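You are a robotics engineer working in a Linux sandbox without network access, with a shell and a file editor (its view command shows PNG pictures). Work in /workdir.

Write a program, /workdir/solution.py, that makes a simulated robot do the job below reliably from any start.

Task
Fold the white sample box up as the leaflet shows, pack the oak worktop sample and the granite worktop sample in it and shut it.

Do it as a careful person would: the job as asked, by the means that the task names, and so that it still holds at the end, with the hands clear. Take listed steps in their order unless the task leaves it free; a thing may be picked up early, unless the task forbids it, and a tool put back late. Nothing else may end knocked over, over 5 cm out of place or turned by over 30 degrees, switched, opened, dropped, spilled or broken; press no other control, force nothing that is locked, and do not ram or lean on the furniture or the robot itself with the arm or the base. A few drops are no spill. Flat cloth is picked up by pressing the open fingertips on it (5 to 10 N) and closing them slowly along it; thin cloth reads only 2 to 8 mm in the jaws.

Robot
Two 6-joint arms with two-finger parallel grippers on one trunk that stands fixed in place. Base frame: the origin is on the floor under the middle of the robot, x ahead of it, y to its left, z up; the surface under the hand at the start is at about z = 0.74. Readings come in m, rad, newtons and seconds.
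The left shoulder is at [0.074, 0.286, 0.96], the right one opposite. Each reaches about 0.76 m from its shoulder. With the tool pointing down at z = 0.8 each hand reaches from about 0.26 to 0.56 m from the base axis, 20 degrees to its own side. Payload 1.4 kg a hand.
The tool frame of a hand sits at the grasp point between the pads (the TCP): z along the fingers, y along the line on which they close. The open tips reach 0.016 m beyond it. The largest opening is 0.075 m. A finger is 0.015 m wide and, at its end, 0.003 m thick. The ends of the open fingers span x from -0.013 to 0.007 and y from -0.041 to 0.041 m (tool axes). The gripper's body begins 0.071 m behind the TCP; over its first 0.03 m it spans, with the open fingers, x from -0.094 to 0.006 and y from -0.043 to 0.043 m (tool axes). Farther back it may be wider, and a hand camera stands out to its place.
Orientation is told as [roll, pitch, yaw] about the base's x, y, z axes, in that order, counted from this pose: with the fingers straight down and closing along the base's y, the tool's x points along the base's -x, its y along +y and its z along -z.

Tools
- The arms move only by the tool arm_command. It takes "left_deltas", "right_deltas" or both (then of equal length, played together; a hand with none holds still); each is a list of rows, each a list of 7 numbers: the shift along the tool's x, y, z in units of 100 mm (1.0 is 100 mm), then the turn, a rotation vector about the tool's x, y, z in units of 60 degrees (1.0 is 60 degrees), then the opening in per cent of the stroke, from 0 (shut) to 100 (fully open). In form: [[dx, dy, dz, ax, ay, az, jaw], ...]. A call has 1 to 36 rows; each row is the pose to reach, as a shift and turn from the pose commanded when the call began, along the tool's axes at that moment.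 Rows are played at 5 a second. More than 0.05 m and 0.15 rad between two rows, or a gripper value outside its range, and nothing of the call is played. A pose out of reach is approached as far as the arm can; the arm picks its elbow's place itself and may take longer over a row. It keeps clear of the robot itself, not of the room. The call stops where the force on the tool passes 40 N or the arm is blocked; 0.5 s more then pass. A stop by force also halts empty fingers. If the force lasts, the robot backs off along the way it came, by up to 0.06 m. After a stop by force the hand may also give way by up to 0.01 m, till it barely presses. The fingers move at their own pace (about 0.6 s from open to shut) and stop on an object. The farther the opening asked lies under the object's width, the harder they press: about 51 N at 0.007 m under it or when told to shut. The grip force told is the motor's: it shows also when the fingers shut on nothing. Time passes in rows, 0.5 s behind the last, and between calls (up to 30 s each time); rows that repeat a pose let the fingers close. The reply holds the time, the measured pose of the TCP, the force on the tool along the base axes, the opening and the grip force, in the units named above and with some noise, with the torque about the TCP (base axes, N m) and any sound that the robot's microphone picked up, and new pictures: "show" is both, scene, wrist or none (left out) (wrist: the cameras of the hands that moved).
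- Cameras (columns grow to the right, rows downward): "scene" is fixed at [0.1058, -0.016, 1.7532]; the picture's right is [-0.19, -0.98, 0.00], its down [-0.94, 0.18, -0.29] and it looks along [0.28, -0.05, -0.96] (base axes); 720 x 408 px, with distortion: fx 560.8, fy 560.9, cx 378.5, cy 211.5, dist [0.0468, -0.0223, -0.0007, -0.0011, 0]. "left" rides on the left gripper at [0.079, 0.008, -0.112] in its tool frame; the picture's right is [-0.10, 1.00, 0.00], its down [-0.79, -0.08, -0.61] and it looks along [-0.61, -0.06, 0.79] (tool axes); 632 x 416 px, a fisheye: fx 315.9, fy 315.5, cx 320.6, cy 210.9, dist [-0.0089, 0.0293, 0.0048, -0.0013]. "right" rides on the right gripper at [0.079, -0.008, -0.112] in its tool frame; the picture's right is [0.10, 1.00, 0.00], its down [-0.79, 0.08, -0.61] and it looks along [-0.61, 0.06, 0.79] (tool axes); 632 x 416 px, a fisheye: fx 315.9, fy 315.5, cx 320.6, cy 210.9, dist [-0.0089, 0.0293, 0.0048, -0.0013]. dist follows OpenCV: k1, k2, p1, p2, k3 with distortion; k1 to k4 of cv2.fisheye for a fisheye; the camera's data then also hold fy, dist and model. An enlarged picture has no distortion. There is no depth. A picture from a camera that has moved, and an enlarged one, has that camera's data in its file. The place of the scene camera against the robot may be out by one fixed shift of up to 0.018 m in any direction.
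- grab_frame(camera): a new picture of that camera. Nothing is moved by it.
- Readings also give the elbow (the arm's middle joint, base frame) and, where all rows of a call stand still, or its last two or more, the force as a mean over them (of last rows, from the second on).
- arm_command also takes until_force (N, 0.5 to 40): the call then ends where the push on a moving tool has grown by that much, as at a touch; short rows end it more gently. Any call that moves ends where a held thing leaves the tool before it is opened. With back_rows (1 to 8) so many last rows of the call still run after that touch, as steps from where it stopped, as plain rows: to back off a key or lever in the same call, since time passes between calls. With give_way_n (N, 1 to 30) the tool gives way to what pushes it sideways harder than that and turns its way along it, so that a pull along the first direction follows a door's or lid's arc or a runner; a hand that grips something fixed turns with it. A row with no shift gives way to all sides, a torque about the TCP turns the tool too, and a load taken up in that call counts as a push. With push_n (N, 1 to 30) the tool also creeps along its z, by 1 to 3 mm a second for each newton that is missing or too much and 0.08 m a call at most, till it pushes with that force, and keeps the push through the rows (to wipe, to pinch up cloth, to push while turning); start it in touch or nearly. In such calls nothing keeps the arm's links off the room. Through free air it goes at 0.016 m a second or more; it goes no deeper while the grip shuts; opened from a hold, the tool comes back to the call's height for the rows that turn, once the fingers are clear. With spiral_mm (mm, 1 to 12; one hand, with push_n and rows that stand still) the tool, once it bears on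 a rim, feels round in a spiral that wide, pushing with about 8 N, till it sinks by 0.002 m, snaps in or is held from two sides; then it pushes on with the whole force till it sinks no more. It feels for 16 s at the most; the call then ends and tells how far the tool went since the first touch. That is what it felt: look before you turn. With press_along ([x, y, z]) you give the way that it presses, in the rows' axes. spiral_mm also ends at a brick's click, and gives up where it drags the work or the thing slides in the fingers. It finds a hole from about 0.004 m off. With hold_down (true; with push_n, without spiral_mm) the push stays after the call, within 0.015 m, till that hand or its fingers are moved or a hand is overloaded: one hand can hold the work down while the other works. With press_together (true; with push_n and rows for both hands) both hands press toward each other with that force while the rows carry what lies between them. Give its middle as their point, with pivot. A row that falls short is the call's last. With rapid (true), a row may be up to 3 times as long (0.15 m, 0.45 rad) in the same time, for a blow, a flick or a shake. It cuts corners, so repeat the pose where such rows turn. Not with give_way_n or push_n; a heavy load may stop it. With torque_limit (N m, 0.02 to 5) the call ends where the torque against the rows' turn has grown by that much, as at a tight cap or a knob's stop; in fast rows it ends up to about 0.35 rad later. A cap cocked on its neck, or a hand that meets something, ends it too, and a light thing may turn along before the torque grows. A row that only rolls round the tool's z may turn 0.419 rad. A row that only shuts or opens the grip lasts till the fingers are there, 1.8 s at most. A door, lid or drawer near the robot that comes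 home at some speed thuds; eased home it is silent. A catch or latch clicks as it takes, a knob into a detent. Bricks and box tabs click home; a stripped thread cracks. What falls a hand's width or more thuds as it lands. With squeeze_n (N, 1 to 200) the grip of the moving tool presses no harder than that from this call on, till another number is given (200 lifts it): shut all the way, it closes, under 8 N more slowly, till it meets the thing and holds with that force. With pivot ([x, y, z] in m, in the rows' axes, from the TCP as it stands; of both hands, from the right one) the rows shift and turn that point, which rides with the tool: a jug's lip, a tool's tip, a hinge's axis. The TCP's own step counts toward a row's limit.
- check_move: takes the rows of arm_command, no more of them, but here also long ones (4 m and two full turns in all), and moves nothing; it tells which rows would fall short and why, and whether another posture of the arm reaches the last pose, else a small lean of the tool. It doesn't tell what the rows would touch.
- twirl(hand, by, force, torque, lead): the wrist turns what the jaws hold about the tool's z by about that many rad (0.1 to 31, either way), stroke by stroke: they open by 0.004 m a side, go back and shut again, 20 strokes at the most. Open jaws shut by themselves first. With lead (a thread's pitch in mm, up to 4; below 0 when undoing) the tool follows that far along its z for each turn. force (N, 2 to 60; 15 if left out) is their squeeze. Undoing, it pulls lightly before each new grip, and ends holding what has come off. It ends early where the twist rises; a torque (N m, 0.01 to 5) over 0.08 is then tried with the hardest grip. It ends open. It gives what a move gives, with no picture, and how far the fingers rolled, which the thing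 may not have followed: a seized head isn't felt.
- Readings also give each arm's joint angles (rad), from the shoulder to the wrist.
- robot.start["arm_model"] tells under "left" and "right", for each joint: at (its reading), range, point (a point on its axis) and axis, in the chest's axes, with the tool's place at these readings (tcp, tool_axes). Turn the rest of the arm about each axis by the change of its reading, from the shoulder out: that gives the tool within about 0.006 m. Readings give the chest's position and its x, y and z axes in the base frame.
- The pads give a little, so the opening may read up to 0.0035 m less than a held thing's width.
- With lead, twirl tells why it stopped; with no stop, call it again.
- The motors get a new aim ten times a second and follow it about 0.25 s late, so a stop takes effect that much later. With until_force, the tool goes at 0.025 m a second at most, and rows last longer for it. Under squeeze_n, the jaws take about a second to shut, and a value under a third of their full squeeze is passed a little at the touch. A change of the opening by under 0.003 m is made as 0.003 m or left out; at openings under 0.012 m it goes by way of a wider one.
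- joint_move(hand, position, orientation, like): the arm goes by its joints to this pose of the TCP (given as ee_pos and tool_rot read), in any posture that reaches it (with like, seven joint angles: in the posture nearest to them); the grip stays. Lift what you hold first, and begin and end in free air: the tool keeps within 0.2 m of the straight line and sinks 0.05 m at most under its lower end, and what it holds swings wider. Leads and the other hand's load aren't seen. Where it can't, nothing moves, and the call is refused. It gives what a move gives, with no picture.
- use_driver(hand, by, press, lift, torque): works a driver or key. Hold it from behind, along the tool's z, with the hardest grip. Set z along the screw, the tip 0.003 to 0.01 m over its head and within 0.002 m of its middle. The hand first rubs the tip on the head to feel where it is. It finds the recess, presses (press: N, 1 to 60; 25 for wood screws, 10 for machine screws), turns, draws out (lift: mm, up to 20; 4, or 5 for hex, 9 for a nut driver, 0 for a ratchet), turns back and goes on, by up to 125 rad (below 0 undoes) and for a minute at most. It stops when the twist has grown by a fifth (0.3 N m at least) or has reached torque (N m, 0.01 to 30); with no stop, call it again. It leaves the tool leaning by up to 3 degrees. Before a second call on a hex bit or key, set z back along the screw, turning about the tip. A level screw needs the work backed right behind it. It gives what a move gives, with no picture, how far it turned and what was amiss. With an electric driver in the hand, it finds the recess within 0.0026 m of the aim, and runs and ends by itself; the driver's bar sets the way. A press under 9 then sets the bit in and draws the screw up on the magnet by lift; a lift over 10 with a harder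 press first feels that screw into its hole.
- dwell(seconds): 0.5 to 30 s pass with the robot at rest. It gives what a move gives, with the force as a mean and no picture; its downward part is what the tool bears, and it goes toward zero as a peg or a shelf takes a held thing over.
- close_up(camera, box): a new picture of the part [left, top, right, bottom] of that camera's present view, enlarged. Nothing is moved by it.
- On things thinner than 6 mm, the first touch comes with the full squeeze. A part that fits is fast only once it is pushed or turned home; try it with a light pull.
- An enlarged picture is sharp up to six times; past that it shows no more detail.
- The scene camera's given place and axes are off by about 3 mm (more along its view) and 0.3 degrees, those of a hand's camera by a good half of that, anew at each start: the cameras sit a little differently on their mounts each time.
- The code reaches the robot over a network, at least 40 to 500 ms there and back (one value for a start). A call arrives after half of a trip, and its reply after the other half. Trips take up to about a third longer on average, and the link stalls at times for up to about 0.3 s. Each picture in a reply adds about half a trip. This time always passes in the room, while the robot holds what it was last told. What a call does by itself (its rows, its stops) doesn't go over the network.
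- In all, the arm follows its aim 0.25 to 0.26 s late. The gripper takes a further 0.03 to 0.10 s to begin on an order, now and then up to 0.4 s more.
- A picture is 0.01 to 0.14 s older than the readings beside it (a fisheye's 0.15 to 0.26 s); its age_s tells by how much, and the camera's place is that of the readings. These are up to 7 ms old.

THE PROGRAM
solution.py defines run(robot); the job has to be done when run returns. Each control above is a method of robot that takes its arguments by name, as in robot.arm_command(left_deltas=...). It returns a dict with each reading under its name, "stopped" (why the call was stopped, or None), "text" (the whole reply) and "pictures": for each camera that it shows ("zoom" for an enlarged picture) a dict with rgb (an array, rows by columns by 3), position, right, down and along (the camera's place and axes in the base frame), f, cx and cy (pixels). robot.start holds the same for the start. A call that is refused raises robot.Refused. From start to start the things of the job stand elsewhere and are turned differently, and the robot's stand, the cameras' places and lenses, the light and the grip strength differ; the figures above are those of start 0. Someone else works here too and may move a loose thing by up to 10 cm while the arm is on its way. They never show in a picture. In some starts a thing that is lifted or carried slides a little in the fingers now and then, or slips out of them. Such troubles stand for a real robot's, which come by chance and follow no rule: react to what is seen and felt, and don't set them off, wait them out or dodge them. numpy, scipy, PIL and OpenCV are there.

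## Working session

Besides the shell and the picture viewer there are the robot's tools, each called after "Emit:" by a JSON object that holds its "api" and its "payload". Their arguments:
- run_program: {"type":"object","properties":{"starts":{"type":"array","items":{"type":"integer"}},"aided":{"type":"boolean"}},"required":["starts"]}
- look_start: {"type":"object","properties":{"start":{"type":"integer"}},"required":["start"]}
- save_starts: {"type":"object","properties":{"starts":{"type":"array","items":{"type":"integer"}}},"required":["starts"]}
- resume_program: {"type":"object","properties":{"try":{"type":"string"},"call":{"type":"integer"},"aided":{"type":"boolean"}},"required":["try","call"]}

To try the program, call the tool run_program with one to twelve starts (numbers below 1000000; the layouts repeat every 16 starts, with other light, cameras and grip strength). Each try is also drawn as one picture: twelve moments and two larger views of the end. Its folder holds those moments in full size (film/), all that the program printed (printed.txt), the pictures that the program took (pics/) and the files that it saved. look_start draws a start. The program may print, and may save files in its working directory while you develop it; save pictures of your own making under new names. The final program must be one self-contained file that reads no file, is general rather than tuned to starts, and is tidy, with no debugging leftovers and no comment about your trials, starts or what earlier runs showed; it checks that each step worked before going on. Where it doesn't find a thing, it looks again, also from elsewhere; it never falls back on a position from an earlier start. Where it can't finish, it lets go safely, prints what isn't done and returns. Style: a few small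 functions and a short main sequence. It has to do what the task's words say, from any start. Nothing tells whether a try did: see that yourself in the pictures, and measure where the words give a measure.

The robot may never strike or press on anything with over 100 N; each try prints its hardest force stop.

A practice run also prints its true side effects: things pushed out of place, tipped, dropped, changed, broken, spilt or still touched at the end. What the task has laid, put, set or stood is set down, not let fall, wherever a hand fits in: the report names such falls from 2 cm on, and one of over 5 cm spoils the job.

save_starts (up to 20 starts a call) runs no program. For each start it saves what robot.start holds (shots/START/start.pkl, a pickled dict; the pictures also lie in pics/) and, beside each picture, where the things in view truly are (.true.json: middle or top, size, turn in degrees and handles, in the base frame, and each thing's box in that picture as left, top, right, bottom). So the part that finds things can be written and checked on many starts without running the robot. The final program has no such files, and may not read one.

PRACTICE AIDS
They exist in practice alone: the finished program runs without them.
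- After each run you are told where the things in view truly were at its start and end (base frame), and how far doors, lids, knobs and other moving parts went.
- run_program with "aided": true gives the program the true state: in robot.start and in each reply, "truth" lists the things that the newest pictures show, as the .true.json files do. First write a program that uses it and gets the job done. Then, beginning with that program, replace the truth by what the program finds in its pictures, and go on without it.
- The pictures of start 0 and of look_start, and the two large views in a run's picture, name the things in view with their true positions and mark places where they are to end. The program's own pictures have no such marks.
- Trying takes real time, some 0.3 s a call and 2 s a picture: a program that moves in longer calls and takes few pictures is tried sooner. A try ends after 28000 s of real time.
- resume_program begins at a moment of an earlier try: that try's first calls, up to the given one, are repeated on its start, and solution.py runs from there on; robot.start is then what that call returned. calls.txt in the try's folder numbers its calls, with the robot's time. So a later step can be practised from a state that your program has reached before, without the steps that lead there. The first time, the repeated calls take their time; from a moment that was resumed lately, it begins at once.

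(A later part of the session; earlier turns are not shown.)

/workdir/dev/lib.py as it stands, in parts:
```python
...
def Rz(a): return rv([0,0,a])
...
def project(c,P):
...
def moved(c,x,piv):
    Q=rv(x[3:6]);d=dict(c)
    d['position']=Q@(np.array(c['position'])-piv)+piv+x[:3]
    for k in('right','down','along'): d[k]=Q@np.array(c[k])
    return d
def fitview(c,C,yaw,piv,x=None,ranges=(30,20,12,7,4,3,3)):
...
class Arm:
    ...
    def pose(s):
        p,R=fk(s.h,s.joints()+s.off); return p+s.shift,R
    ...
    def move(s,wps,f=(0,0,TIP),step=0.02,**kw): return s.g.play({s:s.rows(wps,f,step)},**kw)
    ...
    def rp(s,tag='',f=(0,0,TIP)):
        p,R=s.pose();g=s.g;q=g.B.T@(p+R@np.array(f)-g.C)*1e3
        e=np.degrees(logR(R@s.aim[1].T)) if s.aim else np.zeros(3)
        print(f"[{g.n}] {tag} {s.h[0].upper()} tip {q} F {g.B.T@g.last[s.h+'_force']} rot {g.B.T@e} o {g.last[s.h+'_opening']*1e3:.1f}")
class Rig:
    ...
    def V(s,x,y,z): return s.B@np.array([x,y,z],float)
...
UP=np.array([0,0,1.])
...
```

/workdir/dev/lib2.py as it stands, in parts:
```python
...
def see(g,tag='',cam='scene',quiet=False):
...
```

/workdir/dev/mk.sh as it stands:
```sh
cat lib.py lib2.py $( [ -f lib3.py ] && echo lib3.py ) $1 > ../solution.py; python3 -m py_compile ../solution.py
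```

```bash
cd /workdir/dev; cat lib2.py lib3.py g1.py
```

```text
def rect(x0,x1,y0,y1): return [(x0,y0),(x1,y0),(x1,y1),(x0,y1)]
def mirror(P): return P+[(-x,y) for x,y in P[::-1]]
PANELS={'floor':(None,0,(0,0),rect(-86.4,86.4,-76.5,76.7)),
 'front':('floor',76.5,(0,-1),rect(-88.5,88.5,-125.5,-76.5)),'top':('front',125.5,(0,-1),rect(-83.5,83.5,-132.3,-125.5)),
 'inner':('top',132.3,(0,-1),mirror([(31,-181),(34,-184),(63,-184),(66,-181),(81.5,-181),(83.5,-132.3)])),
 'back':('floor',76.7,(0,1),rect(-87.5,87.5,76.7,125.7)),'lid':('back',125.7,(0,1),rect(-83,83,125.7,268.7)),
 'flap':('lid',268.7,(0,1),mirror([(78,268.7),(78,271.5),(66,312)]))}
for s_,n_ in((-1,'l'),(1,'r')):
    sx=lambda P:[(s_*x,y) for x,y in P]
    PANELS[n_+'s']=('floor',86.4,(s_,0),sx(rect(86.4,136.5,-74.5,74.5)))
    PANELS[n_+'fe']=(n_+'s',73.3,(0,-1),sx([(90,-73.3),(90,-134),(124,-134),(134.5,-114),(134.5,-73.3)]))
    PANELS[n_+'be']=(n_+'s',73.3,(0,1),sx([(90,73.3),(134.5,73.3),(134.5,112),(124,131),(90,131)]))
    PANELS[n_+'w']=('lid',82.1,(s_,0),sx([(82.1,133.5),(90,134.5),(100,141),(110,154),(124,178),(124,249),(82.1,264)]))
NAMES={'left side':'ls','right side':'rs','left front ear':'lfe','right front ear':'rfe','left back ear':'lbe','right back ear':'rbe','front wall':'front','wall top':'top','inner wall':'inner','back wall':'back','lid':'lid','lid flap':'flap','left lid wing':'lw','right lid wing':'rw'}
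MID=0.0014
def panel(g,name,ang=None):
    ang=g.mem.setdefault('ang',{}) if ang is None else ang
    par,dist,u,_=PANELS[name]
    if par is None: return g.B,g.C+UP*MID
    R,p=panel(g,par,ang);u=np.r_[u,0.];h=u*dist*1e-3;Q=rv(np.cross(u,UP)*D(ang.get(name,0)))
    return R@Q,p+R@(h-Q@h)
def rim(P,step=8):
    P=np.array(P,float);return np.vstack([np.linspace(a,b,int(np.linalg.norm(b-a)/step)+1,endpoint=False) for a,b in zip(P,np.roll(P,-1,0))])*1e-3
RIMS={k:np.c_[rim(v[3]),np.zeros(len(rim(v[3])))] for k,v in PANELS.items()}
def cloud(g,**ang):
    ang=dict(g.mem.setdefault('ang',{}),**ang);out=[]
    for k in PANELS:
        R,p=panel(g,k,ang);out.append(RIMS[k]@R.T+p)
    P=np.vstack(out);return P[P[:,2]>TABLE+0.006]
HAND=np.array([[-94,-43,-101,6,43,-71],[-85,-62,-145,0,62,-101],[55,-24,-145,103,24,-100],[-80,-38,-240,-8,38,-145]])*1e-3
CORN=np.array([[b[3*i],b[1+3*j],b[2+3*k]] for b in HAND for i in(0,1) for j in(0,1) for k in(0,1)])
FING=np.vstack([HAND,np.array([[-15,-43,-25,7,43,16],[-45,-50,-71,7,50,-25]])*1e-3])
def clearance(g,p,R,pts,HAND=HAND):
    c=CORN@R.T+p;m=c[:,2].min()-TABLE
    m=min(m,np.maximum(c[:,0]-0.165,c[:,2]-0.9).min(),(g.mem.get('foot',9)+0.25*(c[:,2]-TABLE)-c[:,0]).min())
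    if len(pts):
        q=((pts-p)@R)[:,None];m=min(m,np.maximum(HAND[:,:3]-q,q-HAND[:,3:]).max(2).min())
    return m
BALLS=np.array([[-5,0,0,20],[-20,0,-40,35],[-15,0,-100,45],[-70,0,-100,45],[-44,0,-130,58],[-44,0,-190,45],[79,0,-115,32],[30,0,-120,30]])*1e-3
def balls(h,t):
    p,R,P=fk(h,t,True)
    return np.vstack([np.c_[BALLS[:,:3]@R.T+p,BALLS[:,3]],np.c_[np.linspace(P[3],P[2],6),np.full(6,0.042)]])
def body(a):
    t=ik(a.h,*a.cmd[:2]);return np.vstack([balls(a.h,x) for x in (a.joints(),t) if x is not None])
def apart(A,B): return (np.linalg.norm(A[:,None,:3]-B[:,:3],axis=2)-A[:,None,3]-B[:,3]).min()
def rate(g,a,poses,busy=None):
    m=c=9
    for p,R,pts in poses:
        t=ik(a.h,p-a.shift,R)
        if t is None: return -9,-9
        t=t-a.off;m=min(m,np.minimum(t-LIM[:,0],LIM[:,1]-t).min(),(t[2]+1.33)*0.4)
        if m<0: return m,-9
        c=min(c,clearance(g,p,R,pts))
        if busy is not None: c=min(c,apart(balls(a.h,t),busy)*0.6)
    return m,c
def strength(a,p,R):
    t=ik(a.h,p,R)
    if t is None: return 0
    J=jac(a.h,t)[:3];return 0.185/np.linalg.norm((J/KP)@J[2])
def best(g,options,tag='',busy=None):
    top=None;busy={a.h:body(other(a)) if busy is None else None if busy is False else busy for a in (g.L,g.R)}
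    for a,key,cost,poses in options:
        if top is not None and 2-cost<top[0]: continue
        m,c=rate(g,a,poses,busy[a.h]);s=min(m/0.25,1)+min(c/0.02,1)-cost-(9 if m<0.05 or c<0.002 else 0)
        if top is None or s>top[0]: top=(s,a,key,m,c)
    print(f' plan {tag} {top[1].h} {top[2]} m {top[3]:.2f} c {top[4]*1e3:.0f}')
    if top[0]<-5: raise ValueError('no plan '+tag)
    return top[1],top[2]
def go(a,p,R,f=(0,0,TIP),jaw=None):
    g=a.g;p=np.array(p,float)-R@np.array(f,float);t1=a.solve(p,R);t0=a.joints();pts=cloud(g);jaw=a.cmd[2] if jaw is None else jaw
    U=np.linspace(0,1,int(np.abs(t1-t0).max()/0.1)+3)[1:];low=min(p[2],a.pose()[0][2],0.87)-0.01;top=None;busy=body(other(a))
    for bump in (0,0.1,0.2,0.35,0.5):
        T=[np.clip(t0+(t1-t0)*u-np.sin(np.pi*u)*bump*np.array([0,1,0,-0.5,0,0]),LIM[:,0]+0.03,LIM[:,1]-0.03) for u in U]
        P=[fk(a.h,t+a.off) for t in T];c=sum(min(clearance(g,q,Q,pts,FING),0.02,q[2]-low+0.02,apart(balls(a.h,t),busy)) for (q,Q),t in zip(P,T))
        if top is None or c>top[0]+0.004: top=(c,T)
    rows=[];prev=a.cmd
    for t in top[1]:
        r=fk(a.h,t);w=logR(r[1]@prev[1].T);n=int(max(1,np.ceil(np.linalg.norm(r[0]-prev[0])/0.048),np.ceil(np.linalg.norm(w)/0.145)))
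        rows+=[(prev[0]+(r[0]-prev[0])*i/n,rv(w*i/n)@prev[1],jaw) for i in range(1,n+1)];prev=r
    a.aim=(p,R);a.F=np.zeros(3);a.sg=np.zeros(6)
    g.play({a:rows},squeeze_n=200)
    if np.abs(a.joints()-t1).max()>D(1.6): print(' resync',np.degrees(a.joints()-t1));a.jump(p,R,(0,0,0))
def park(a):
    s=SGN[a.h];p=np.array([0.27,0.36*s,0.97])
    if np.linalg.norm(a.pose()[0]-p)>0.04: go(a,p,DOWN,(0,0,0))
def other(a): return a.g.L if a.h=='right' else a.g.R
def see(g,tag='',cam='scene',quiet=False):
    r=g.rec(g.r.grab_frame(camera=cam));T=tr(r);b=T.get('box');s='';ang=g.mem.setdefault('ang',{})
    if b:
        y0=np.degrees(np.arctan2(g.B[1,0],g.B[0,0]));dy=(b['yaw']-y0+90)%180-90
        s=f"moved {1e3*g.B.T@(np.array(b['centre'])-g.C)} {dy:.0f}"+(f" tilt {b['tilt']}" if b['tilt'] else '')
        if not quiet: g.C=np.r_[b['centre'][:2],TABLE];g.B=Rz(D(y0+dy))
    new={NAMES[k]:t['now'] for k,t in T.items() if k in NAMES}
    print(f'[{g.n}]',tag,s,' '.join(f'{k}={v:.0f}' for k,v in new.items() if abs(v-ang.get(k,0))>1))
    if not quiet: ang.update(new);g.mark()
    return T
def bend(name,t): return {'top':t/2,'inner':t/2} if name=='top' else {name:t}
def angle(g,name): return sum(g.mem['ang'].get(k,0) for k in bend(name,0))
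def ratchet(g,name,L,goal,along,base=None,ph1=35,dmax=52,dbg=False,hold=3):
    """one stroke of a fold with one finger standing on the panel's flat parent"""
    par,dist,u2,_=PANELS[name];u=g.V(*u2,0);ax=np.cross(u,UP);th0=angle(g,name)
    flat=th0<4;d=min(dmax,(76 if flat else 70)-L*np.cos(D(th0)));s0=L*np.sin(D(th0))+1.5
    reach=(s0+d*np.sin(D(ph1)))/L;last=reach>1.15
    th1=goal if last else min(goal,ph1+np.degrees(np.arcsin(min(reach,1))))
    def gap(th,ph):
        if th-ph<90: return min(75,d*np.cos(D(ph))+L*np.cos(D(th-ph))+1.5)
        return (1.5+(d-2.5)*np.sin(D(th))+3.3*np.cos(D(th)))/np.sin(D(th-ph))
    thm=min(th1,ph1+90);path=[(th0+(thm-th0)*k,ph1*k) for k in np.linspace(0,1,8)]
    if not last: path=[(min(th1,ph+np.degrees(np.arcsin(min(1,(s0+d*np.sin(D(ph)))/L)))),ph) for _,ph in path]
    path+=[(t,ph1) for t in np.linspace(thm,th1,int((th1-thm)/7)+2)[1:]]
    def setup(y,be,flip):
        Rt=lambda ph:rv(ax*D(ph))@rv(u*D(be))@frame(-UP,flip*ax)
        sy=np.sign(Rt(0)[:,1]@u);fx=-0.003+0.008*np.clip(-Rt(0)[2,0]*8,-1,1)
        return g.C+u*(dist-d)*1e-3+g.V(*np.abs(u2[::-1]),0)*y*1e-3+UP*0.003,Rt,lambda o:np.array([fx,-sy*(o*5e-4+0.001),TIP])
    clouds=[cloud(g,**bend(name,t)) for t in (th0,path[3][0],thm,th1)]
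    def options():
        for y in along:
            for be in (0,-10,10,-20,20,-30,30):
                for flip in (1,-1):
                    P,Rt,fi=setup(y,be,flip);hov=UP*0.065
                    poses=[(P+h-Rt(ph)@fi(o),Rt(ph),c) for h,ph,o,c in ((hov,0,75,clouds[0]),(0,0,75,clouds[0]),(0,path[3][1],gap(*path[3]),clouds[1]),(0,ph1,gap(thm,ph1),clouds[2]),(0,ph1,gap(th1,ph1),clouds[3]),(UP*0.03,ph1,75,clouds[0]))]
                    for a in (g.L,g.R): yield a,(y,be,flip),max(0,22-strength(a,*poses[3][:2]))/10+abs(be)/60+abs(y-np.mean(along))/400+0.15*(g.mem.get('used')!=(a.h,flip)),poses
    a,key=best(g,options(),f'{name} d {d:.0f} to {th1:.0f}',False);P,Rt,fi=setup(*key);g.mem['used']=(a.h,key[2])
    park(other(a));f=fi(75);Fz=-UP*22;lat=-u*(0.5 if flat else 2)
    if flat:
        fo=fi(73)*[1,-1,1];E=P+u*(d+L)*1e-3-UP*0.003;P=P-u*0.003
        go(a,E+u*0.007+UP*0.06,Rt(-6),fo,100)
        a.move([(E+u*0.007+UP*0.006,),(None,),(E+u*0.007-UP*0.002,None,None,None,2),(None,None,None,-UP*1.5,2),(E-u*0.003-UP*0.002,None,None,-UP*1.5-u*1.2,4),(None,None,None,-UP*1.5-u*1.2,2),(P,Rt(-2.8),None,Fz*0.6,4,f)],fo)
    else:
        go(a,P+UP*0.065,Rt(0),f,100)
        a.move([(P+UP*0.008,),(None,),(P-UP*0.005,None,None,None,3),(None,),(P,None,None,Fz*0.6,3)],f)
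    if dbg: a.rp(f'down want {g.B.T@(P-g.C)*1e3}',f)
    jaw=lambda o:float(np.clip(o/0.75,0,100));bias=0 if last else 12 if flat else 8
    o=gap(th0,0)
    wps=[(P,None,None if flat else jaw(o-bias),Fz,2,fi(o)),(P,None,jaw(o-bias),Fz+lat,1,fi(o)),(P,None,None,Fz+lat,3 if flat else 1,fi(o))]
    for th,ph in path[1:]:
        o=gap(th,ph);wps.append((P,Rt(ph),jaw(max(o-bias,gap(goal,ph))),Fz+lat*(1+(th>110)),1,fi(o)))
    wps+=[(P,None,None,Fz+lat,hold if th1>100 else 2,fi(o)),(P,None,100,Fz*0.6,4,f),(P,None,100,Fz*0.3,2,f),(P,None,100,None,2,f),(P+UP*0.06,None,None,None,2,f)]
    rows=a.rows(wps,f)
    g.play({a:rows},squeeze_n=24 if last else 5 if flat else 9)
    see(g,'free')
def crease(g,name,L,rest,goal,along,**kw):
    for i in range(6):
        if angle(g,name)>rest: return
        ratchet(g,name,L,goal,along,**kw)

def hold(a,spots,force,away,avoid=None,lat=0):
    """press the blank down with the shut fingers, leaning towards `away`"""
    g=a.g;pts=cloud(g);az=np.arctan2(away[1],away[0]);b=other(a)
    busy=body(b) if avoid is None else np.vstack([balls(b.h,b.solve(p,R)) for p,R in avoid])
    def setup(i,turn,be,spin):
        w=Rz(az+D(turn))[:,0];R=frame(-UP*np.cos(D(be))-w*np.sin(D(be)),w)@Rz(D(spin))
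        return g.W(*spots[i]),R,np.array([-0.003+0.008*np.clip(-R[2,0]*8,-1,1),0.003*np.clip(-R[2,1]*8,-1,1),TIP])
    def options():
        for i in range(len(spots)):
            for be in (15,25,35,0):
                for turn in (0,-30,30,-60,60):
                    for spin in (0,90,180,270):
                        P,R,f=setup(i,turn,be,spin)
                        yield a,(i,turn,be,spin),abs(turn)/300+abs(be-15)/150+max(0,force*1.5-strength(a,P-R@f,R))/10+i*0.05,[(P+UP*h-R@f,R,pts) for h in (0,0.07)]
    _,key=best(g,options(),'hold',busy);P,R,f=setup(*key);force=min(force,0.65*strength(a,P-R@f,R))
    go(a,P+UP*0.075,R,f,0)
    a.move([(P+UP*0.008,),(None,),(P-UP*0.005,None,None,None,3),(None,),(P,None,None,-UP*force,3),(P,None,None,-UP*force+lat)],f)
def unhold(a,dz=0.08):
    p,R=a.pose();a.aim=(p,R);a.move([(p,None,None,None,4),(p,),(p+UP*dz,)],(0,0,0))
def grip_pose(g,name,ang,spot,into,be,flip):
    R,p=panel(g,name,dict(g.mem['ang'],**ang));z=Rz(D(be))@np.r_[into,0.]
    return R@np.r_[spot,0]*1e-3+p,R@frame(z,flip*np.cross(z,UP))
def plan_grip(g,arms,name,path,spots,into,betas=(0,-15,15,-30,30),back=0.045,bias=lambda be,flip:0,busy=None):
    clouds=[cloud(g,**k) for k in path]
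    def options():
        for spot in spots:
            for be in betas:
                for flip in (1,-1):
                    P=[grip_pose(g,name,k,spot,into,be,flip)+(c,) for k,c in zip(path,clouds)]
                    P+=[(p-R[:,2]*back,R,c) for p,R,c in (P[0],P[-1])]
                    for a in arms: yield a,(spot,be,flip),abs(be)/60+bias(be,flip),P
    a,(spot,be,flip)=best(g,options(),name,busy)
    return a,lambda **ang:grip_pose(g,name,ang,spot,into,be,flip)
def take(a,p,R,jaw=40,back=0.045,squeeze=200):
    O=(0,0,0);hi=p-R[:,2]*back
    if R[2,2]>-0.8: go(a,hi+UP*0.04,R,O,jaw)
    else: go(a,hi,R,O,jaw)
    a.move([(hi,),(p,R,None,None,3),(None,),(None,None,0),(None,None,0,None,3)],O,squeeze_n=squeeze)
def ear(g,a,name,goal=160,wait=0):
    side,dist,u,_=PANELS[name];s=-1 if name[0]=='l' else 1;th0=g.mem['ang'].get(name,0);rest=0.6*(goal-15)
    path=[{name:t,side:89} for t in (*np.linspace(th0,goal,6),rest)]
    _,G0=plan_grip(g,[a],name,path,[(s*130,u[1]*(dist+44))],(-s,0),bias=lambda be,flip:0.3*(flip*s*u[1]>0));G=lambda t:G0(**{name:t,side:89})
    take(a,*G(th0),jaw=50);O=(0,0,0)
    a.move([G(t)+(None,-UP*1.5) for t in np.linspace(th0,goal,12)[1:]]+[(None,None,None,-UP*1.5,4)],O)
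    p,R=G(rest)
    a.move([G(t) for t in np.linspace(goal,rest,5)[1:]]+[(None,None,36),(None,None,36,None,2),(p-R[:,2]*0.05,)],O)
    see(g,'free')
def drag(a,spots,shift):
    g=a.g;hold(a,spots,6,g.V(0,SGN[a.h],0));p,R=a.aim;d=np.r_[shift,0.];F=-UP*6+unit(d)*2.8
    a.move([(p,R,None,F,2),(p+d,R,None,F,4),(None,None,None,F,2)],(0,0,0));unhold(a);see(g,'dragged')
def tip_up(g,a,spots,dz=0.028):
    _,G=plan_grip(g,[a],'ls',[{}],[(-127,y) for y in spots],(1,0),betas=(0,-15,15,-30,30))
    p,R=G();take(a,p,R,50)
    a.move([(p+UP*dz,R,None,UP*0.6,4)],(0,0,0));return p,R
def set_down(a,p,R):
    a.move([(p,R,None,None,4),(None,None,40),(None,None,40,None,2),(p-R[:,2]*0.06,)],(0,0,0))
def moment(k,t,rest,y=10): return k*D(min(t-rest,0.4*t+0.6*y))
def crease_front(g,a,t1=126,f1=82):
    O=(0,0,0);u=g.V(0,1,0);b=other(a);t2=0.6*(t1-20);f2=0.6*(f1-10)
    key=lambda f,t:dict(front=f,**bend('top',t))
    _,G=plan_grip(g,[a],'inner',[key(*k) for k in ((0,36),(0,80),(0,t1),(f1,t1-f1),(f2,t2))],[(0,-175)],(0,1),betas=(0,-12,12,-25,25),busy=False)
    p,R=G(**key(0,36));sy=np.sign(R[2,1]);low=lambda o:np.array([-0.003,-sy*(o*5e-4+0.002),TIP]);E=g.W(0,-181,0);f=low(36)
    go(a,E-u*0.015+UP*0.05,R,f,48)
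    held=tip_up(g,b,(10,30,50))
    a.move([(E-u*0.015+UP*0.006,),(None,None,None,None,2),(E+u*0.015+UP*0.006,None,None,None,4),(None,)],f);a.rp('under',f)
    set_down(b,*held);see(g,'under');hold(b,[(0,215,3),(-30,215,3)],16,u,lat=-u*2)
    p,R=G(**key(0,36));a.move([(p,R,0,None,4,O),(None,None,0,None,2,O)],f);a.rp('got',O)
    if g.last[a.h+'_opening']<0.001: raise ValueError('missed')
    Rp,pp=panel(g,'top',key(0,36));f=R.T@(Rp@[0,-0.129,0]+pp-p)
    def wp(fr,t,rf=0,rt=0):
        p,R=G(**key(fr,t));F=(moment(0.37,fr,rf)-moment(0.175,t,rt,20))/0.052
        return p+R@f,R,None,g.V(0,np.sin(D(fr)),np.cos(D(fr)))*F+g.V(0,np.cos(D(fr)),-np.sin(D(fr)))*3*np.sin(D(fr))-UP*(fr<5)
    a.move([wp(0,t) for t in np.linspace(36,t1,10)[1:]]+[wp(0,t1)+(2,)],f);a.rp('top',f);see(g,'held',quiet=True)
    a.move([wp(k,t1-k,0,t2) for k in np.linspace(0,f1,9)[1:]]+[wp(f1,t1-f1,0,t2)+(2,)],f);a.rp('up',f);see(g,'held',quiet=True)
    P,R,_,_=wp(f2,t2)
    a.move([wp(f1+(f2-f1)*k,t1-f1+(t2-t1+f1)*k,f2,t2) for k in (0.25,0.5,0.75)]+[(P,R,0),(None,None,45),(None,None,45,None,3),(P-R[:,2]*0.05,)],f)
    see(g,'free')
def roll_over(g,a,dbg=True):
    u=g.V(0,1,0);X=lambda q:g.W(0,-76.5+q[0],1.4+q[1]);b=other(a);f0,t0=g.mem['ang']['front'],angle(g,'top')
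    dr=lambda t:np.array([-np.cos(D(t)),np.sin(D(t))]);nr=lambda t:dr(t-90);jx=lambda t:dr(180-t)
    lower=lambda f:27*dr(f)+1.5*nr(f)
    upper=lambda f,t:49*dr(f)+6.8*dr(f+max(t/12,t-120))+27*dr(f+t)+1.5*nr(f+t)
    def both(f,t):
        c=upper(f,t)-lower(f);return lower(f),np.degrees(np.arctan2(c[1],c[0])),np.linalg.norm(c)
    _,tau,o=both(78,92);off=o*jx(tau)
    path=[(upper(f0,t0)-off+d,tau,o,np.zeros(2)) for d in ([-25,45],[-22,0])]
    path+=[(upper(f,t)-off,tau,o,-n*nr(f+t)) for f,t,n in ((f0,t0,0),(60,64,1),(72,75,2.5))]
    path+=[both(f,t)+(np.array(F),) for f,t,F in ((78,92,(1,-3)),(84,104,(2,-3.5)),(89,116,(2.5,-4)),(90,128,(3,-4)),(90,140,(3,-5)),(90,152,(3,-5)),(90,164,(3,-5)),(90,174,(3,-5)))]
    print([(round(p[1]),round(p[2])) for p in path[5:]])
    def setup(be,flip):
        def pose(q,tau,o,F):
            j=u*np.cos(D(tau))+UP*np.sin(D(tau));R=rv(j*D(be))@frame(u*np.sin(D(tau))-UP*np.cos(D(tau)),flip*g.V(1,0,0))
            return X(q),R,o/0.75,u*F[0]+UP*F[1],2,np.array([-0.003,-np.sign(R[:,1]@j)*o*5e-4,TIP])
        return [pose(*k) for k in path]
    pts=cloud(g,front=90,top=90,inner=90)
    _,key=best(g,((a,(be,flip),abs(be)/60,[(w[0]-w[1]@w[5],w[1],pts) for w in setup(be,flip)]) for be in (0,-12,12,-25,25) for flip in (1,-1)),'fork')
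    W=setup(*key)
    go(a,W[0][0],W[0][1],W[0][5],W[0][2])
    for i,j in ((1,6),(6,9),(9,11),(11,13)):
        a.move(W[i:j]+[W[j-1]],W[i-1][5])
        if dbg:
            a.rp(f'want {g.B.T@(W[j-1][0]-g.C)*1e3}',W[j-1][5]);T=see(g,quiet=True)
    P,R,_,F,_,f=W[-1];f0=f*[1,0.7,1];R=frame(-UP,R[:,0])
    for F in (4,10,16):
        r=a.move([(P,R,0,u*4-UP*F,3,f0),(P,R,0,u*4-UP*F,2,f0)],f0);a.rp('shut',f0);print([l for l in r['text'].split('\n') if 'sound' in l.lower() or 'click' in l]);see(g,quiet=True)
    p,R=a.pose();a.aim=(p,R)
    a.move([(p,R,0,None,3),(p,R,40),(p,R,40,None,2),(p+UP*0.06,)],(0,0,0));see(g,'free')
FROM=('053_start8',162)
def main(g,W,V,L,R):
    roll_over(g,R)
    unhold(L);park(R);g.zoom(W(0,-70,0),0.1)
```

```bash
cd /workdir; ls runs/055_start8 runs/055_start8/pics runs/055_start8/film; cat runs/055_start8/printed.txt | tail -30; cat dev/mont.py dev/crop.py; ls start0 start0/pics
```

```text
runs/055_start8:
calls.txt
film
film.png
log.pkl
pics
printed.txt
solution.py

runs/055_start8/film:
00_349s.png
01_349s.png
02_356s.png
03_359s.png
04_361s.png
05_363s.png
06_363s.png
07_365s.png
08_368s.png
09_369s.png
10_373s.png
11_378s.png

runs/055_start8/pics:
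209_scene.json
209_scene.png
212_scene.json
212_scene.png
214_scene.json
214_scene.png
216_scene.json
216_scene.png
218_scene.json
218_scene.png
220_scene.json
220_scene.png
222_scene.json
222_scene.png
224_scene.json
224_scene.png
226_scene.json
226_scene.png
229_zoom.json
229_zoom.png
[(57, 42), (45, 37), (34, 33), (28, 28), (21, 24), (14, 20), (5, 15), (-4, 11)]
 plan fork right (0, -1) m 0.47 c 56
[164] want [ -0.  -83.6  27.5] R tip [ -2.5 -84.8  23.7] F [ 0.2 -1.6  3.2] rot [-0.5  0.4 -0.1] o 41.9
[165]  moved [0. 0. 1.] 0 top=5 inner=88 front=77 rfe=87
[166] want [  0.  -78.   28.4] R tip [ -1.2 -75.8  29.6] F [-0.4 -3.7  2.8] rot [1.3 0.3 0.2] o 28.6
[167]  moved [0. 0. 1.] 0 top=9 inner=111 front=91 lfe=91 rfe=91
[168] want [  0.  -78.   28.4] R tip [ -1.6 -75.1  33.4] F [-5.9 -5.2  7.3] rot [1.3 0.6 0.3] o 21.6
[169]  moved [0. 0. 1.] 0 top=15 inner=119 front=90 lfe=90 rfe=90
[170] want [  0.  -78.   28.4] R tip [ -1.  -73.4  34.8] F [-3.1 -5.9  8.2] rot [2.6 0.8 0. ] o 16.1
[171]  moved [0. 0. 1.] 0 top=31 inner=122 front=90 lfe=90 rfe=90 ls=86 rs=86
[172] shut R tip [ -0.8 -74.   35.2] F [ 3.4 -2.   7. ] rot [1.2 0.1 0.2] o 10.4
[]
[173]  moved [0. 0. 1.] 0 top=44 inner=125 front=90 lfe=90 rfe=90 ls=87 rs=87
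[174] shut R tip [ -1.4 -75.2  33.2] F [-1.1 -3.2 13.3] rot [0.7 0.1 0.2] o 8.3
[]
[175]  moved [0. 0. 2.] 0 top=53 inner=124 front=91 lfe=90 rfe=90 back=-1 ls=88 rs=88
[176] shut R tip [ -1.6 -75.5  32.6] F [ 1.4 -2.3 19.9] rot [0.6 0.1 0.2] o 8.1
[]
[177]  moved [0. 0. 2.] 0 tilt 1 top=55 inner=123 lid=2 front=91 lfe=90 rfe=90 back=-2 ls=88 rs=88
[179] free moved [0. 0. 2.] 0 inner=73 top=28 front=52
import sys,cv2,glob,numpy as np
# mont.py cols width files...
cols=int(sys.argv[1]);w=int(sys.argv[2]);fs=sys.argv[3:]
I=[]
for f in fs:
    im=cv2.imread(f);im=cv2.resize(im,(w,int(w*im.shape[0]/im.shape[1])),interpolation=cv2.INTER_AREA if w<im.shape[1] else cv2.INTER_CUBIC)
    cv2.putText(im,f.split('/')[-1][:-4],(4,16),0,0.55,(0,0,255),2);I.append(im)
h=max(i.shape[0] for i in I)
I=[np.pad(i,((0,h-i.shape[0]),(0,0),(0,0))) for i in I]
while len(I)%cols: I.append(np.zeros_like(I[0]))
cv2.imwrite('/tmp/a.png',np.vstack([np.hstack(I[i:i+cols]) for i in range(0,len(I),cols)]))
import sys,cv2,numpy as np
# crop.py cols x0 y0 x1 y1 scale files
cols=int(sys.argv[1]);x0,y0,x1,y1=map(int,sys.argv[2:6]);k=float(sys.argv[6]);I=[]
for f in sys.argv[7:]:
    im=cv2.resize(cv2.imread(f)[y0:y1,x0:x1],None,fx=k,fy=k,interpolation=cv2.INTER_CUBIC);cv2.putText(im,f.split('/')[-1][:-4],(4,16),0,0.55,(0,0,255),2);I.append(im)
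while len(I)%cols: I.append(np.zeros_like(I[0]))
cv2.imwrite('/tmp/a.png',np.vstack([np.hstack(I[i:i+cols]) for i in range(0,len(I),cols)]))
start0:
pics

start0/pics:
000_left.json
000_left.png
000_right.json
000_right.png
000_scene.json
000_scene.png
```

View /workdir/start0/pics/000_scene.png

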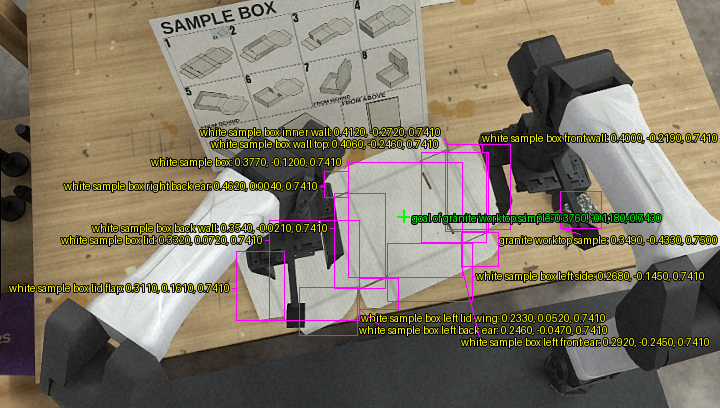

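```bash
cd /workdir; python3 dev/mont.py 2 640 runs/055_start8/pics/229_zoom.png runs/055_start8/film/08_368s.png runs/055_start8/film/09_369s.png runs/055_start8/film/11_378s.png; ls runs | head -80 | tr '\n' ' '
```

```text
002_start3 003_start8 004_start8 005_start10 006_start10 007_start8 008_start8 009_start8 010_start8 011_start8 012_start8 013_start8 014_start9 015_start9 016_start1 017_start1 018_start3 019_start1 019_start8 020_start1 021_start1 022_start1 023_start8 024_start8 025_start8 026_start8 027_start8 028_start8 029_start8 030_start8 031_start8 032_start8 033_start8 034_start8 035_start8 036_start8 037_start8 038_start8 039_start8 040_start8 041_start8 042_start8 043_start8 044_start8 045_start8 046_start8 047_start8 048_start8 049_start8 050_start8 051_start8 052_start8 053_start8 054_start8 055_start8 
```

View /tmp/a.png

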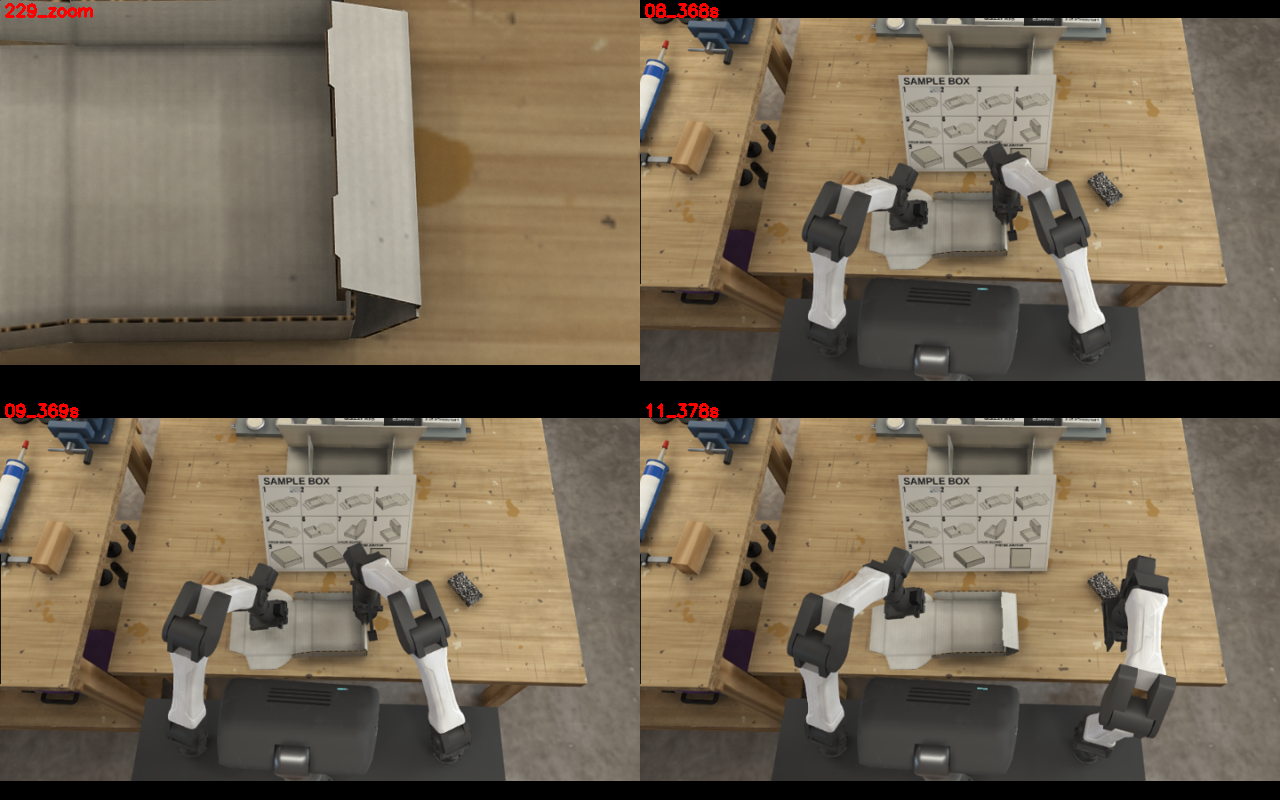

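```bash
cd /workdir/dev; cat > g1.py <<'E'
FROM=('055_start8',177)
def snd(r): print([l for l in r['text'].split('\n') if 'sound' in l.lower() or 'click' in l.lower() or 'heard' in l.lower()])
def main(g,W,V,L,R):
    a=R;u=V(0,1,0);O=(0,0,TIP);p,Q=a.pose();a.aim=(p,Q);P=p+Q@O
    def st(tag,r):
        a.rp(tag);snd(r);see(g,quiet=True)
    st('relax',a.move([(P,Q,0,None,3),(P,Q,0,None,2)]))
    st('open',a.move([(P,Q,17,None,1),(P,Q,17,None,3)]))
    P=P-UP*0.016
    st('low',a.move([(P,Q,17,-UP*4,4),(P,Q,17,-UP*4,3)]))
    st('sq8',a.move([(P,Q,0,-UP*2,1),(P,Q,0,-UP*2,6)],squeeze_n=8))
    st('drag',a.move([(P-UP*0.012,Q,0,-UP*25,8),(None,Q,0,-UP*25,3)]))
    st('sq20',a.move([(None,Q,0,-UP*25,6)],squeeze_n=20))
    p,R=a.pose();a.aim=(p,R)
    a.move([(p,R,0,None,3),(p,R,40),(p,R,40,None,2),(p+UP*0.08,)],(0,0,0));see(g,'free')
E
sh mk.sh g1.py
```

```text
(no output)
```

Emit:
{"api": "resume_program", "payload": {"try": "055_start8", "call": 177, "aided": true}}

```text
start 8: the program ran to its end; ended at 387 s after 14 calls; force stops 0; side effects: sample box lid is still touched; picture: runs/056_start8/film.png
truly, at the start (base frame, m): white sample box middle [0.435, -0.031, 0.741], turned 4.0 degrees; oak worktop sample middle [0.518, 0.355, 0.75], turned 154.0 degrees; white sample box inside top [0.435, -0.03, 0.743], turned 4.0 degrees; granite worktop sample middle [0.533, -0.407, 0.75], turned 36.0 degrees; white sample box left lid wing middle [0.321, 0.162, 0.741], turned to 0.0 degrees (shut 90.0, open 0.0); white sample box left front ear middle [0.331, -0.141, 0.741], turned to -0.0 degrees (shut 90.0, open 0.0); white sample box lid middle [0.421, 0.165, 0.741], turned to 0.0 degrees (shut 90.0, open 0.0); white sample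 box lid flap middle [0.415, 0.257, 0.741], turned to 0.0 degrees (shut 90.0, open 0.0); white sample box inner wall middle [0.446, -0.188, 0.741], turned to 0.0 degrees (shut 90.0, open 0.0); white sample box wall top middle [0.444, -0.16, 0.741], turned to -0.0 degrees (shut 90.0, open 0.0); white sample box left back ear middle [0.317, 0.061, 0.741], turned to 0.0 degrees (shut 90.0, open 0.0); white sample box back wall middle [0.428, 0.07, 0.741], turned to -0.0 degrees (shut 90.0, open 0.0); white sample box front wall middle [0.442, -0.132, 0.741], turned to -0.0 degrees (shut 90.0, open 0.0); white sample box left side middle [0.324, -0.039, 0.741], turned to 0.0 degrees (shut 90.0, open 0.0); white sample box right lid wing middle [0.521, 0.176, 0.741], turned to 0.0 degrees (shut 90.0, open 0.0); white sample box right back ear middle [0.539, 0.077, 0.741], turned to 0.0 degrees (shut 90.0, open 0.0)
truly, at the end (base frame, m): white sample box middle [0.406, -0.036, 0.742], turned 2.0 degrees; oak worktop sample middle [0.518, 0.355, 0.75], turned 154.0 degrees; white sample box inside top [0.406, -0.035, 0.743], turned 2.0 degrees; granite worktop sample middle [0.533, -0.407, 0.75], turned 36.0 degrees; white sample box lid middle [0.399, 0.161, 0.741], turned to 0.4 degrees (shut 90.0, open 0.0); white sample box inner wall middle [0.41, -0.122, 0.796], turned to 73.0 degrees (shut 90.0, open 0.0); white sample box wall top middle [0.41, -0.144, 0.784], turned to 31.7 degrees (shut 90.0, open 0.0); white sample box lid flap middle [0.396, 0.252, 0.741], turned to 0.1 degrees (shut 90.0, open 0.0); white sample box front wall middle [0.41, -0.128, 0.761], turned to 52.0 degrees (shut 90.0, open 0.0); white sample box left front ear middle [0.349, -0.113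, 0.769], turned to 87.2 degrees (shut 90.0, open 0.0); white sample box right front ear middle [0.469, -0.11, 0.769], turned to 85.8 degrees (shut 90.0, open 0.0); white sample box left lid wing middle [0.298, 0.16, 0.742], turned to 0.1 degrees (shut 90.0, open 0.0); white sample box right lid wing middle [0.5, 0.167, 0.742], turned to 0.1 degrees (shut 90.0, open 0.0); white sample box back wall middle [0.403, 0.065, 0.742], turned to -0.5 degrees (shut 90.0, open 0.0); white sample box left side middle [0.318, -0.04, 0.766], turned to 84.4 degrees (shut 90.0, open 0.0); white sample box right side middle [0.496, -0.033, 0.766], turned to 83.4 degrees (shut 90.0, open 0.0)
truly, parts that move: white sample box left lid wing turns from 90 (shut) to 0 (open) degrees: 0 at the start, 0 to 0.1 on the way, 0.1 at the end; white sample box left front ear turns from 90 (shut) to 0 (open) degrees: -0 at the start, -0 to 90.8 on the way, 87.2 at the end; white sample box lid turns from 90 (shut) to 0 (open) degrees: 0 at the start, 0 to 2.1 on the way, 0.4 at the end; white sample box lid flap turns from 90 (shut) to 0 (open) degrees: 0 at the start, 0 to 0.1 on the way, 0.1 at the end; white sample box inner wall turns from 90 (shut) to 0 (open) degrees: 0 at the start, 0 to 124.7 on the way, 73 at the end; white sample box wall top turns from 90 (shut) to 0 (open) degrees: -0 at the start, -0 to 59.4 on the way, 31.7 at the end; white sample box left back ear turns from 90 (shut) to 0 (open) degrees: 0 at the start, -6.5 to 0 on the way, -6.5 at the end; white sample box back wall turns from 90 (shut) to 0 (open) degrees: -0 at the start, -2.8 to -0 on the way, -0.5 at the end
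[178] relax R tip [ -3.5 -74.3  34.4] F [-0.6  0.2  3.2] rot [-0.2 -0.  -0.1] o 8.0
[]
[179]  moved [0. 0. 2.] 0 tilt 1 top=56 inner=123 lid=2 front=91 lfe=90 rfe=90 back=-3 ls=88 rs=88
[180] open R tip [ -4.1 -70.7  34. ] F [3.2 0.3 3.4] rot [ 0.2 -0.   0.2] o 12.6
[]
[181]  moved [0. 0. 2.] 0 top=45 inner=120 front=90 lfe=90 rfe=90 ls=87 rs=87
[182] low R tip [ -3.8 -72.2  26.5] F [ 0.2 -1.1  8.8] rot [ 0.1 -0.4 -0.2] o 12.3
[]
[183]  moved [0. 0. 2.] 0 top=50 inner=121 front=90 lfe=90 rfe=90 ls=88 rs=88
[184] sq8 R tip [ -4.6 -71.8  24.6] F [-0.5 -1.1  7.2] rot [ 0.1 -0.3  0.2] o 9.9
[]
[185]  moved [0. 0. 2.] 0 top=54 inner=121 front=90 lfe=90 rfe=90 ls=88 rs=88
[186] drag R tip [ -4.5 -73.7  -0.7] F [ 1.3  0.4 23.9] rot [-0.8 -0.3  0.4] o 9.4
[]
[187]  moved [0. 0. 2.] 0 front=90 inner=120 top=59 lfe=90 rfe=90 ls=88 rs=88
[188] sq20 R tip [ -3.5 -74.8  -0.2] F [-3.3 -1.7 20.1] rot [-0.8 -0.3 -0. ] o 8.7
[]
[189]  moved [0. 0. 1.] 0 front=90 inner=120 top=59 lfe=90 rfe=90 ls=88 rs=88
[191] free moved [-1.  0.  2.] 0 inner=73 top=32 front=52
```

```bash
cd /workdir/dev; cat top.py; python3 - <<'E'
import json
T=json.load(open('/workdir/shots/8/pics/000_scene.true.json')) if 1 else None
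T=T if isinstance(T,list) else T['things']
for t in T:
    if any(k in t['name'] for k in('inner','top','front wall','inside')) or t['name']=='white sample box': print(t)
E
ls ../runs/019_start8/pics | head -40 | tr '\n' ' '
```

```text
from lib import *
from geo import truth
ims=[]
for s in range(16):
    C,yaw,T=truth(s);st=pickle.load(open(f'/workdir/shots/{s}/start.pkl','rb'));c=st['pictures']['scene']
    k=300;X,Y=np.meshgrid(np.arange(0.85,0.1,-1/k),np.arange(0.65,-0.65,-1/k),indexing='ij')
    uv=project(c,np.stack([X,Y,X*0+TABLE],-1)).astype('f4');im=cv2.remap(c['rgb'][...,::-1],uv[...,0],uv[...,1],cv2.INTER_LINEAR).copy()
    px=lambda P:np.round(np.c_[(0.65-P[:,1])*k,(0.85-P[:,0])*k]*16).astype('i4')
    cv2.polylines(im,[px(OUT@Rz(yaw)[:2,:2].T+C[:2])],True,(0,0,255),1,cv2.LINE_AA,4)
    for n in('oak','granite'):
        t=T.get(n+' worktop sample')
        if t: cv2.polylines(im,[px(np.array([[1,1],[1,-1],[-1,-1],[-1,1]])*[.05,.026]@Rz(D(t['yaw']))[:2,:2].T+t['centre'][:2])],True,(255,0,0),1,cv2.LINE_AA,4)
    cv2.polylines(im,[px(OUT+[0.40,-0.03])],True,(0,200,0),1,cv2.LINE_AA,4)
    cv2.putText(im,str(s),(4,16),0,0.6,(0,255,255),2);ims.append(im)
cv2.imwrite('/tmp/a.png',np.vstack([np.hstack(ims[i:i+4]) for i in range(0,16,4)]))
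{'name': 'white sample box', 'centre': [0.435, -0.031, 0.741], 'size': [0.173, 0.153, 0.003], 'yaw': 4.0, 'tilt': 0, 'foot_top_z': [0.74, 0.743], 'box': [349, 193, 411, 258]}
{'name': 'oak worktop sample', 'centre': [0.518, 0.355, 0.75], 'size': [0.1, 0.052, 0.02], 'yaw': 154.0, 'tilt': 0, 'foot_top_z': [0.74, 0.76]}
{'name': 'white sample box inside', 'top': [0.435, -0.03, 0.743], 'size': [0.146, 0.116], 'yaw': 4.0}
{'name': 'granite worktop sample', 'centre': [0.533, -0.407, 0.75], 'size': [0.1, 0.052, 0.02], 'yaw': 36.0, 'tilt': 0, 'foot_top_z': [0.74, 0.76], 'box': [505, 172, 544, 213]}
{'name': 'white sample box inner wall', 'centre': [0.446, -0.188, 0.741], 'handles': [[0.447, -0.204, 0.741]], 'moves': 'turns', 'axis': [-1.0, -0.07, 0.0], 'pivot': [0.444, -0.163, 0.741], 'now': 0.0, 'shut_open': [90.0, 0.0], 'box': [428, 193, 452, 254]}
{'name': 'white sample box wall top', 'centre': [0.444, -0.16, 0.741], 'moves': 'turns', 'axis': [-1.0, -0.07, 0.0], 'pivot': [0.444, -0.157, 0.741], 'now': -0.0, 'shut_open': [90.0, 0.0], 'box': [426, 193, 433, 254]}
{'name': 'white sample box front wall', 'centre': [0.442, -0.132, 0.741], 'moves': 'turns', 'axis': [-1.0, -0.07, 0.0], 'pivot': [0.44, -0.108, 0.741], 'now': -0.0, 'shut_open': [90.0, 0.0], 'box': [407, 192, 431, 256]}
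000_left.json 000_left.png 000_right.json 000_right.png 000_scene.json 000_scene.png 004_left.json 004_left.png 008_left.json 008_left.png 011_left.json 011_left.png 014_left.json 014_left.png 018_left.json 018_left.png 021_left.json 021_left.png 025_left.json 025_left.png 029_right.json 029_right.png 033_right.json 033_right.png 036_right.json 036_right.png 040_right.json 040_right.png 043_right.json 043_right.png 046_right.json 046_right.png 050_right.json 050_right.png 
```

```bash
cd /workdir/dev; cat > t.py <<'E'
from lib import *
import glob
ims=[]
C=np.array([0.435,-0.031,0.74]);yaw=D(4)
for f in sorted(glob.glob('../runs/019_start8/pics/0[2-5]*_right.png'))[:7]:
    c=json.load(open(f[:-3]+'json'));c={k:(np.array(v) if isinstance(v,list) else v) for k,v in c.items()};c['rgb']=cv2.imread(f)[...,::-1].copy()
    piv=c['position']+0.1*c['along']
    x,n,S=fitview(c,C,yaw,piv);cm=moved(c,x,piv)
    k=5;X,Y=np.meshgrid(np.arange(-100,100,1/k),np.arange(-55,-195,-1/k))
    P=np.stack([X,Y,X*0+2.8],-1)*1e-3@Rz(yaw).T+C
    uv=project(cm,P).astype('f4');im=cv2.remap(c['rgb'][...,::-1],uv[...,0],uv[...,1],cv2.INTER_CUBIC).copy()
    for y in(-70,-76.5,-125.5,-132.3,-181,-184): cv2.line(im,(0,int((-55-y)*k)),(40,int((-55-y)*k)),(0,0,255),1)
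    print(f,n,np.linalg.norm(cm['position']-(C+Rz(yaw)@[0,-.1,0])));ims.append(im)
cv2.imwrite('/tmp/a.png',np.hstack([ims[2],ims[5]])[:,:])
E
python3 t.py
```

```text
../runs/019_start8/pics/029_right.png 225 0.2983330651990739
../runs/019_start8/pics/033_right.png 186 0.28395591895776884
../runs/019_start8/pics/036_right.png 174 0.23811299343240436
../runs/019_start8/pics/040_right.png 206 0.20623237777396147
../runs/019_start8/pics/043_right.png 187 0.1907308153956779
../runs/019_start8/pics/046_right.png 143 0.2449078593023887
../runs/019_start8/pics/050_right.png 224 0.2697828961229695
```

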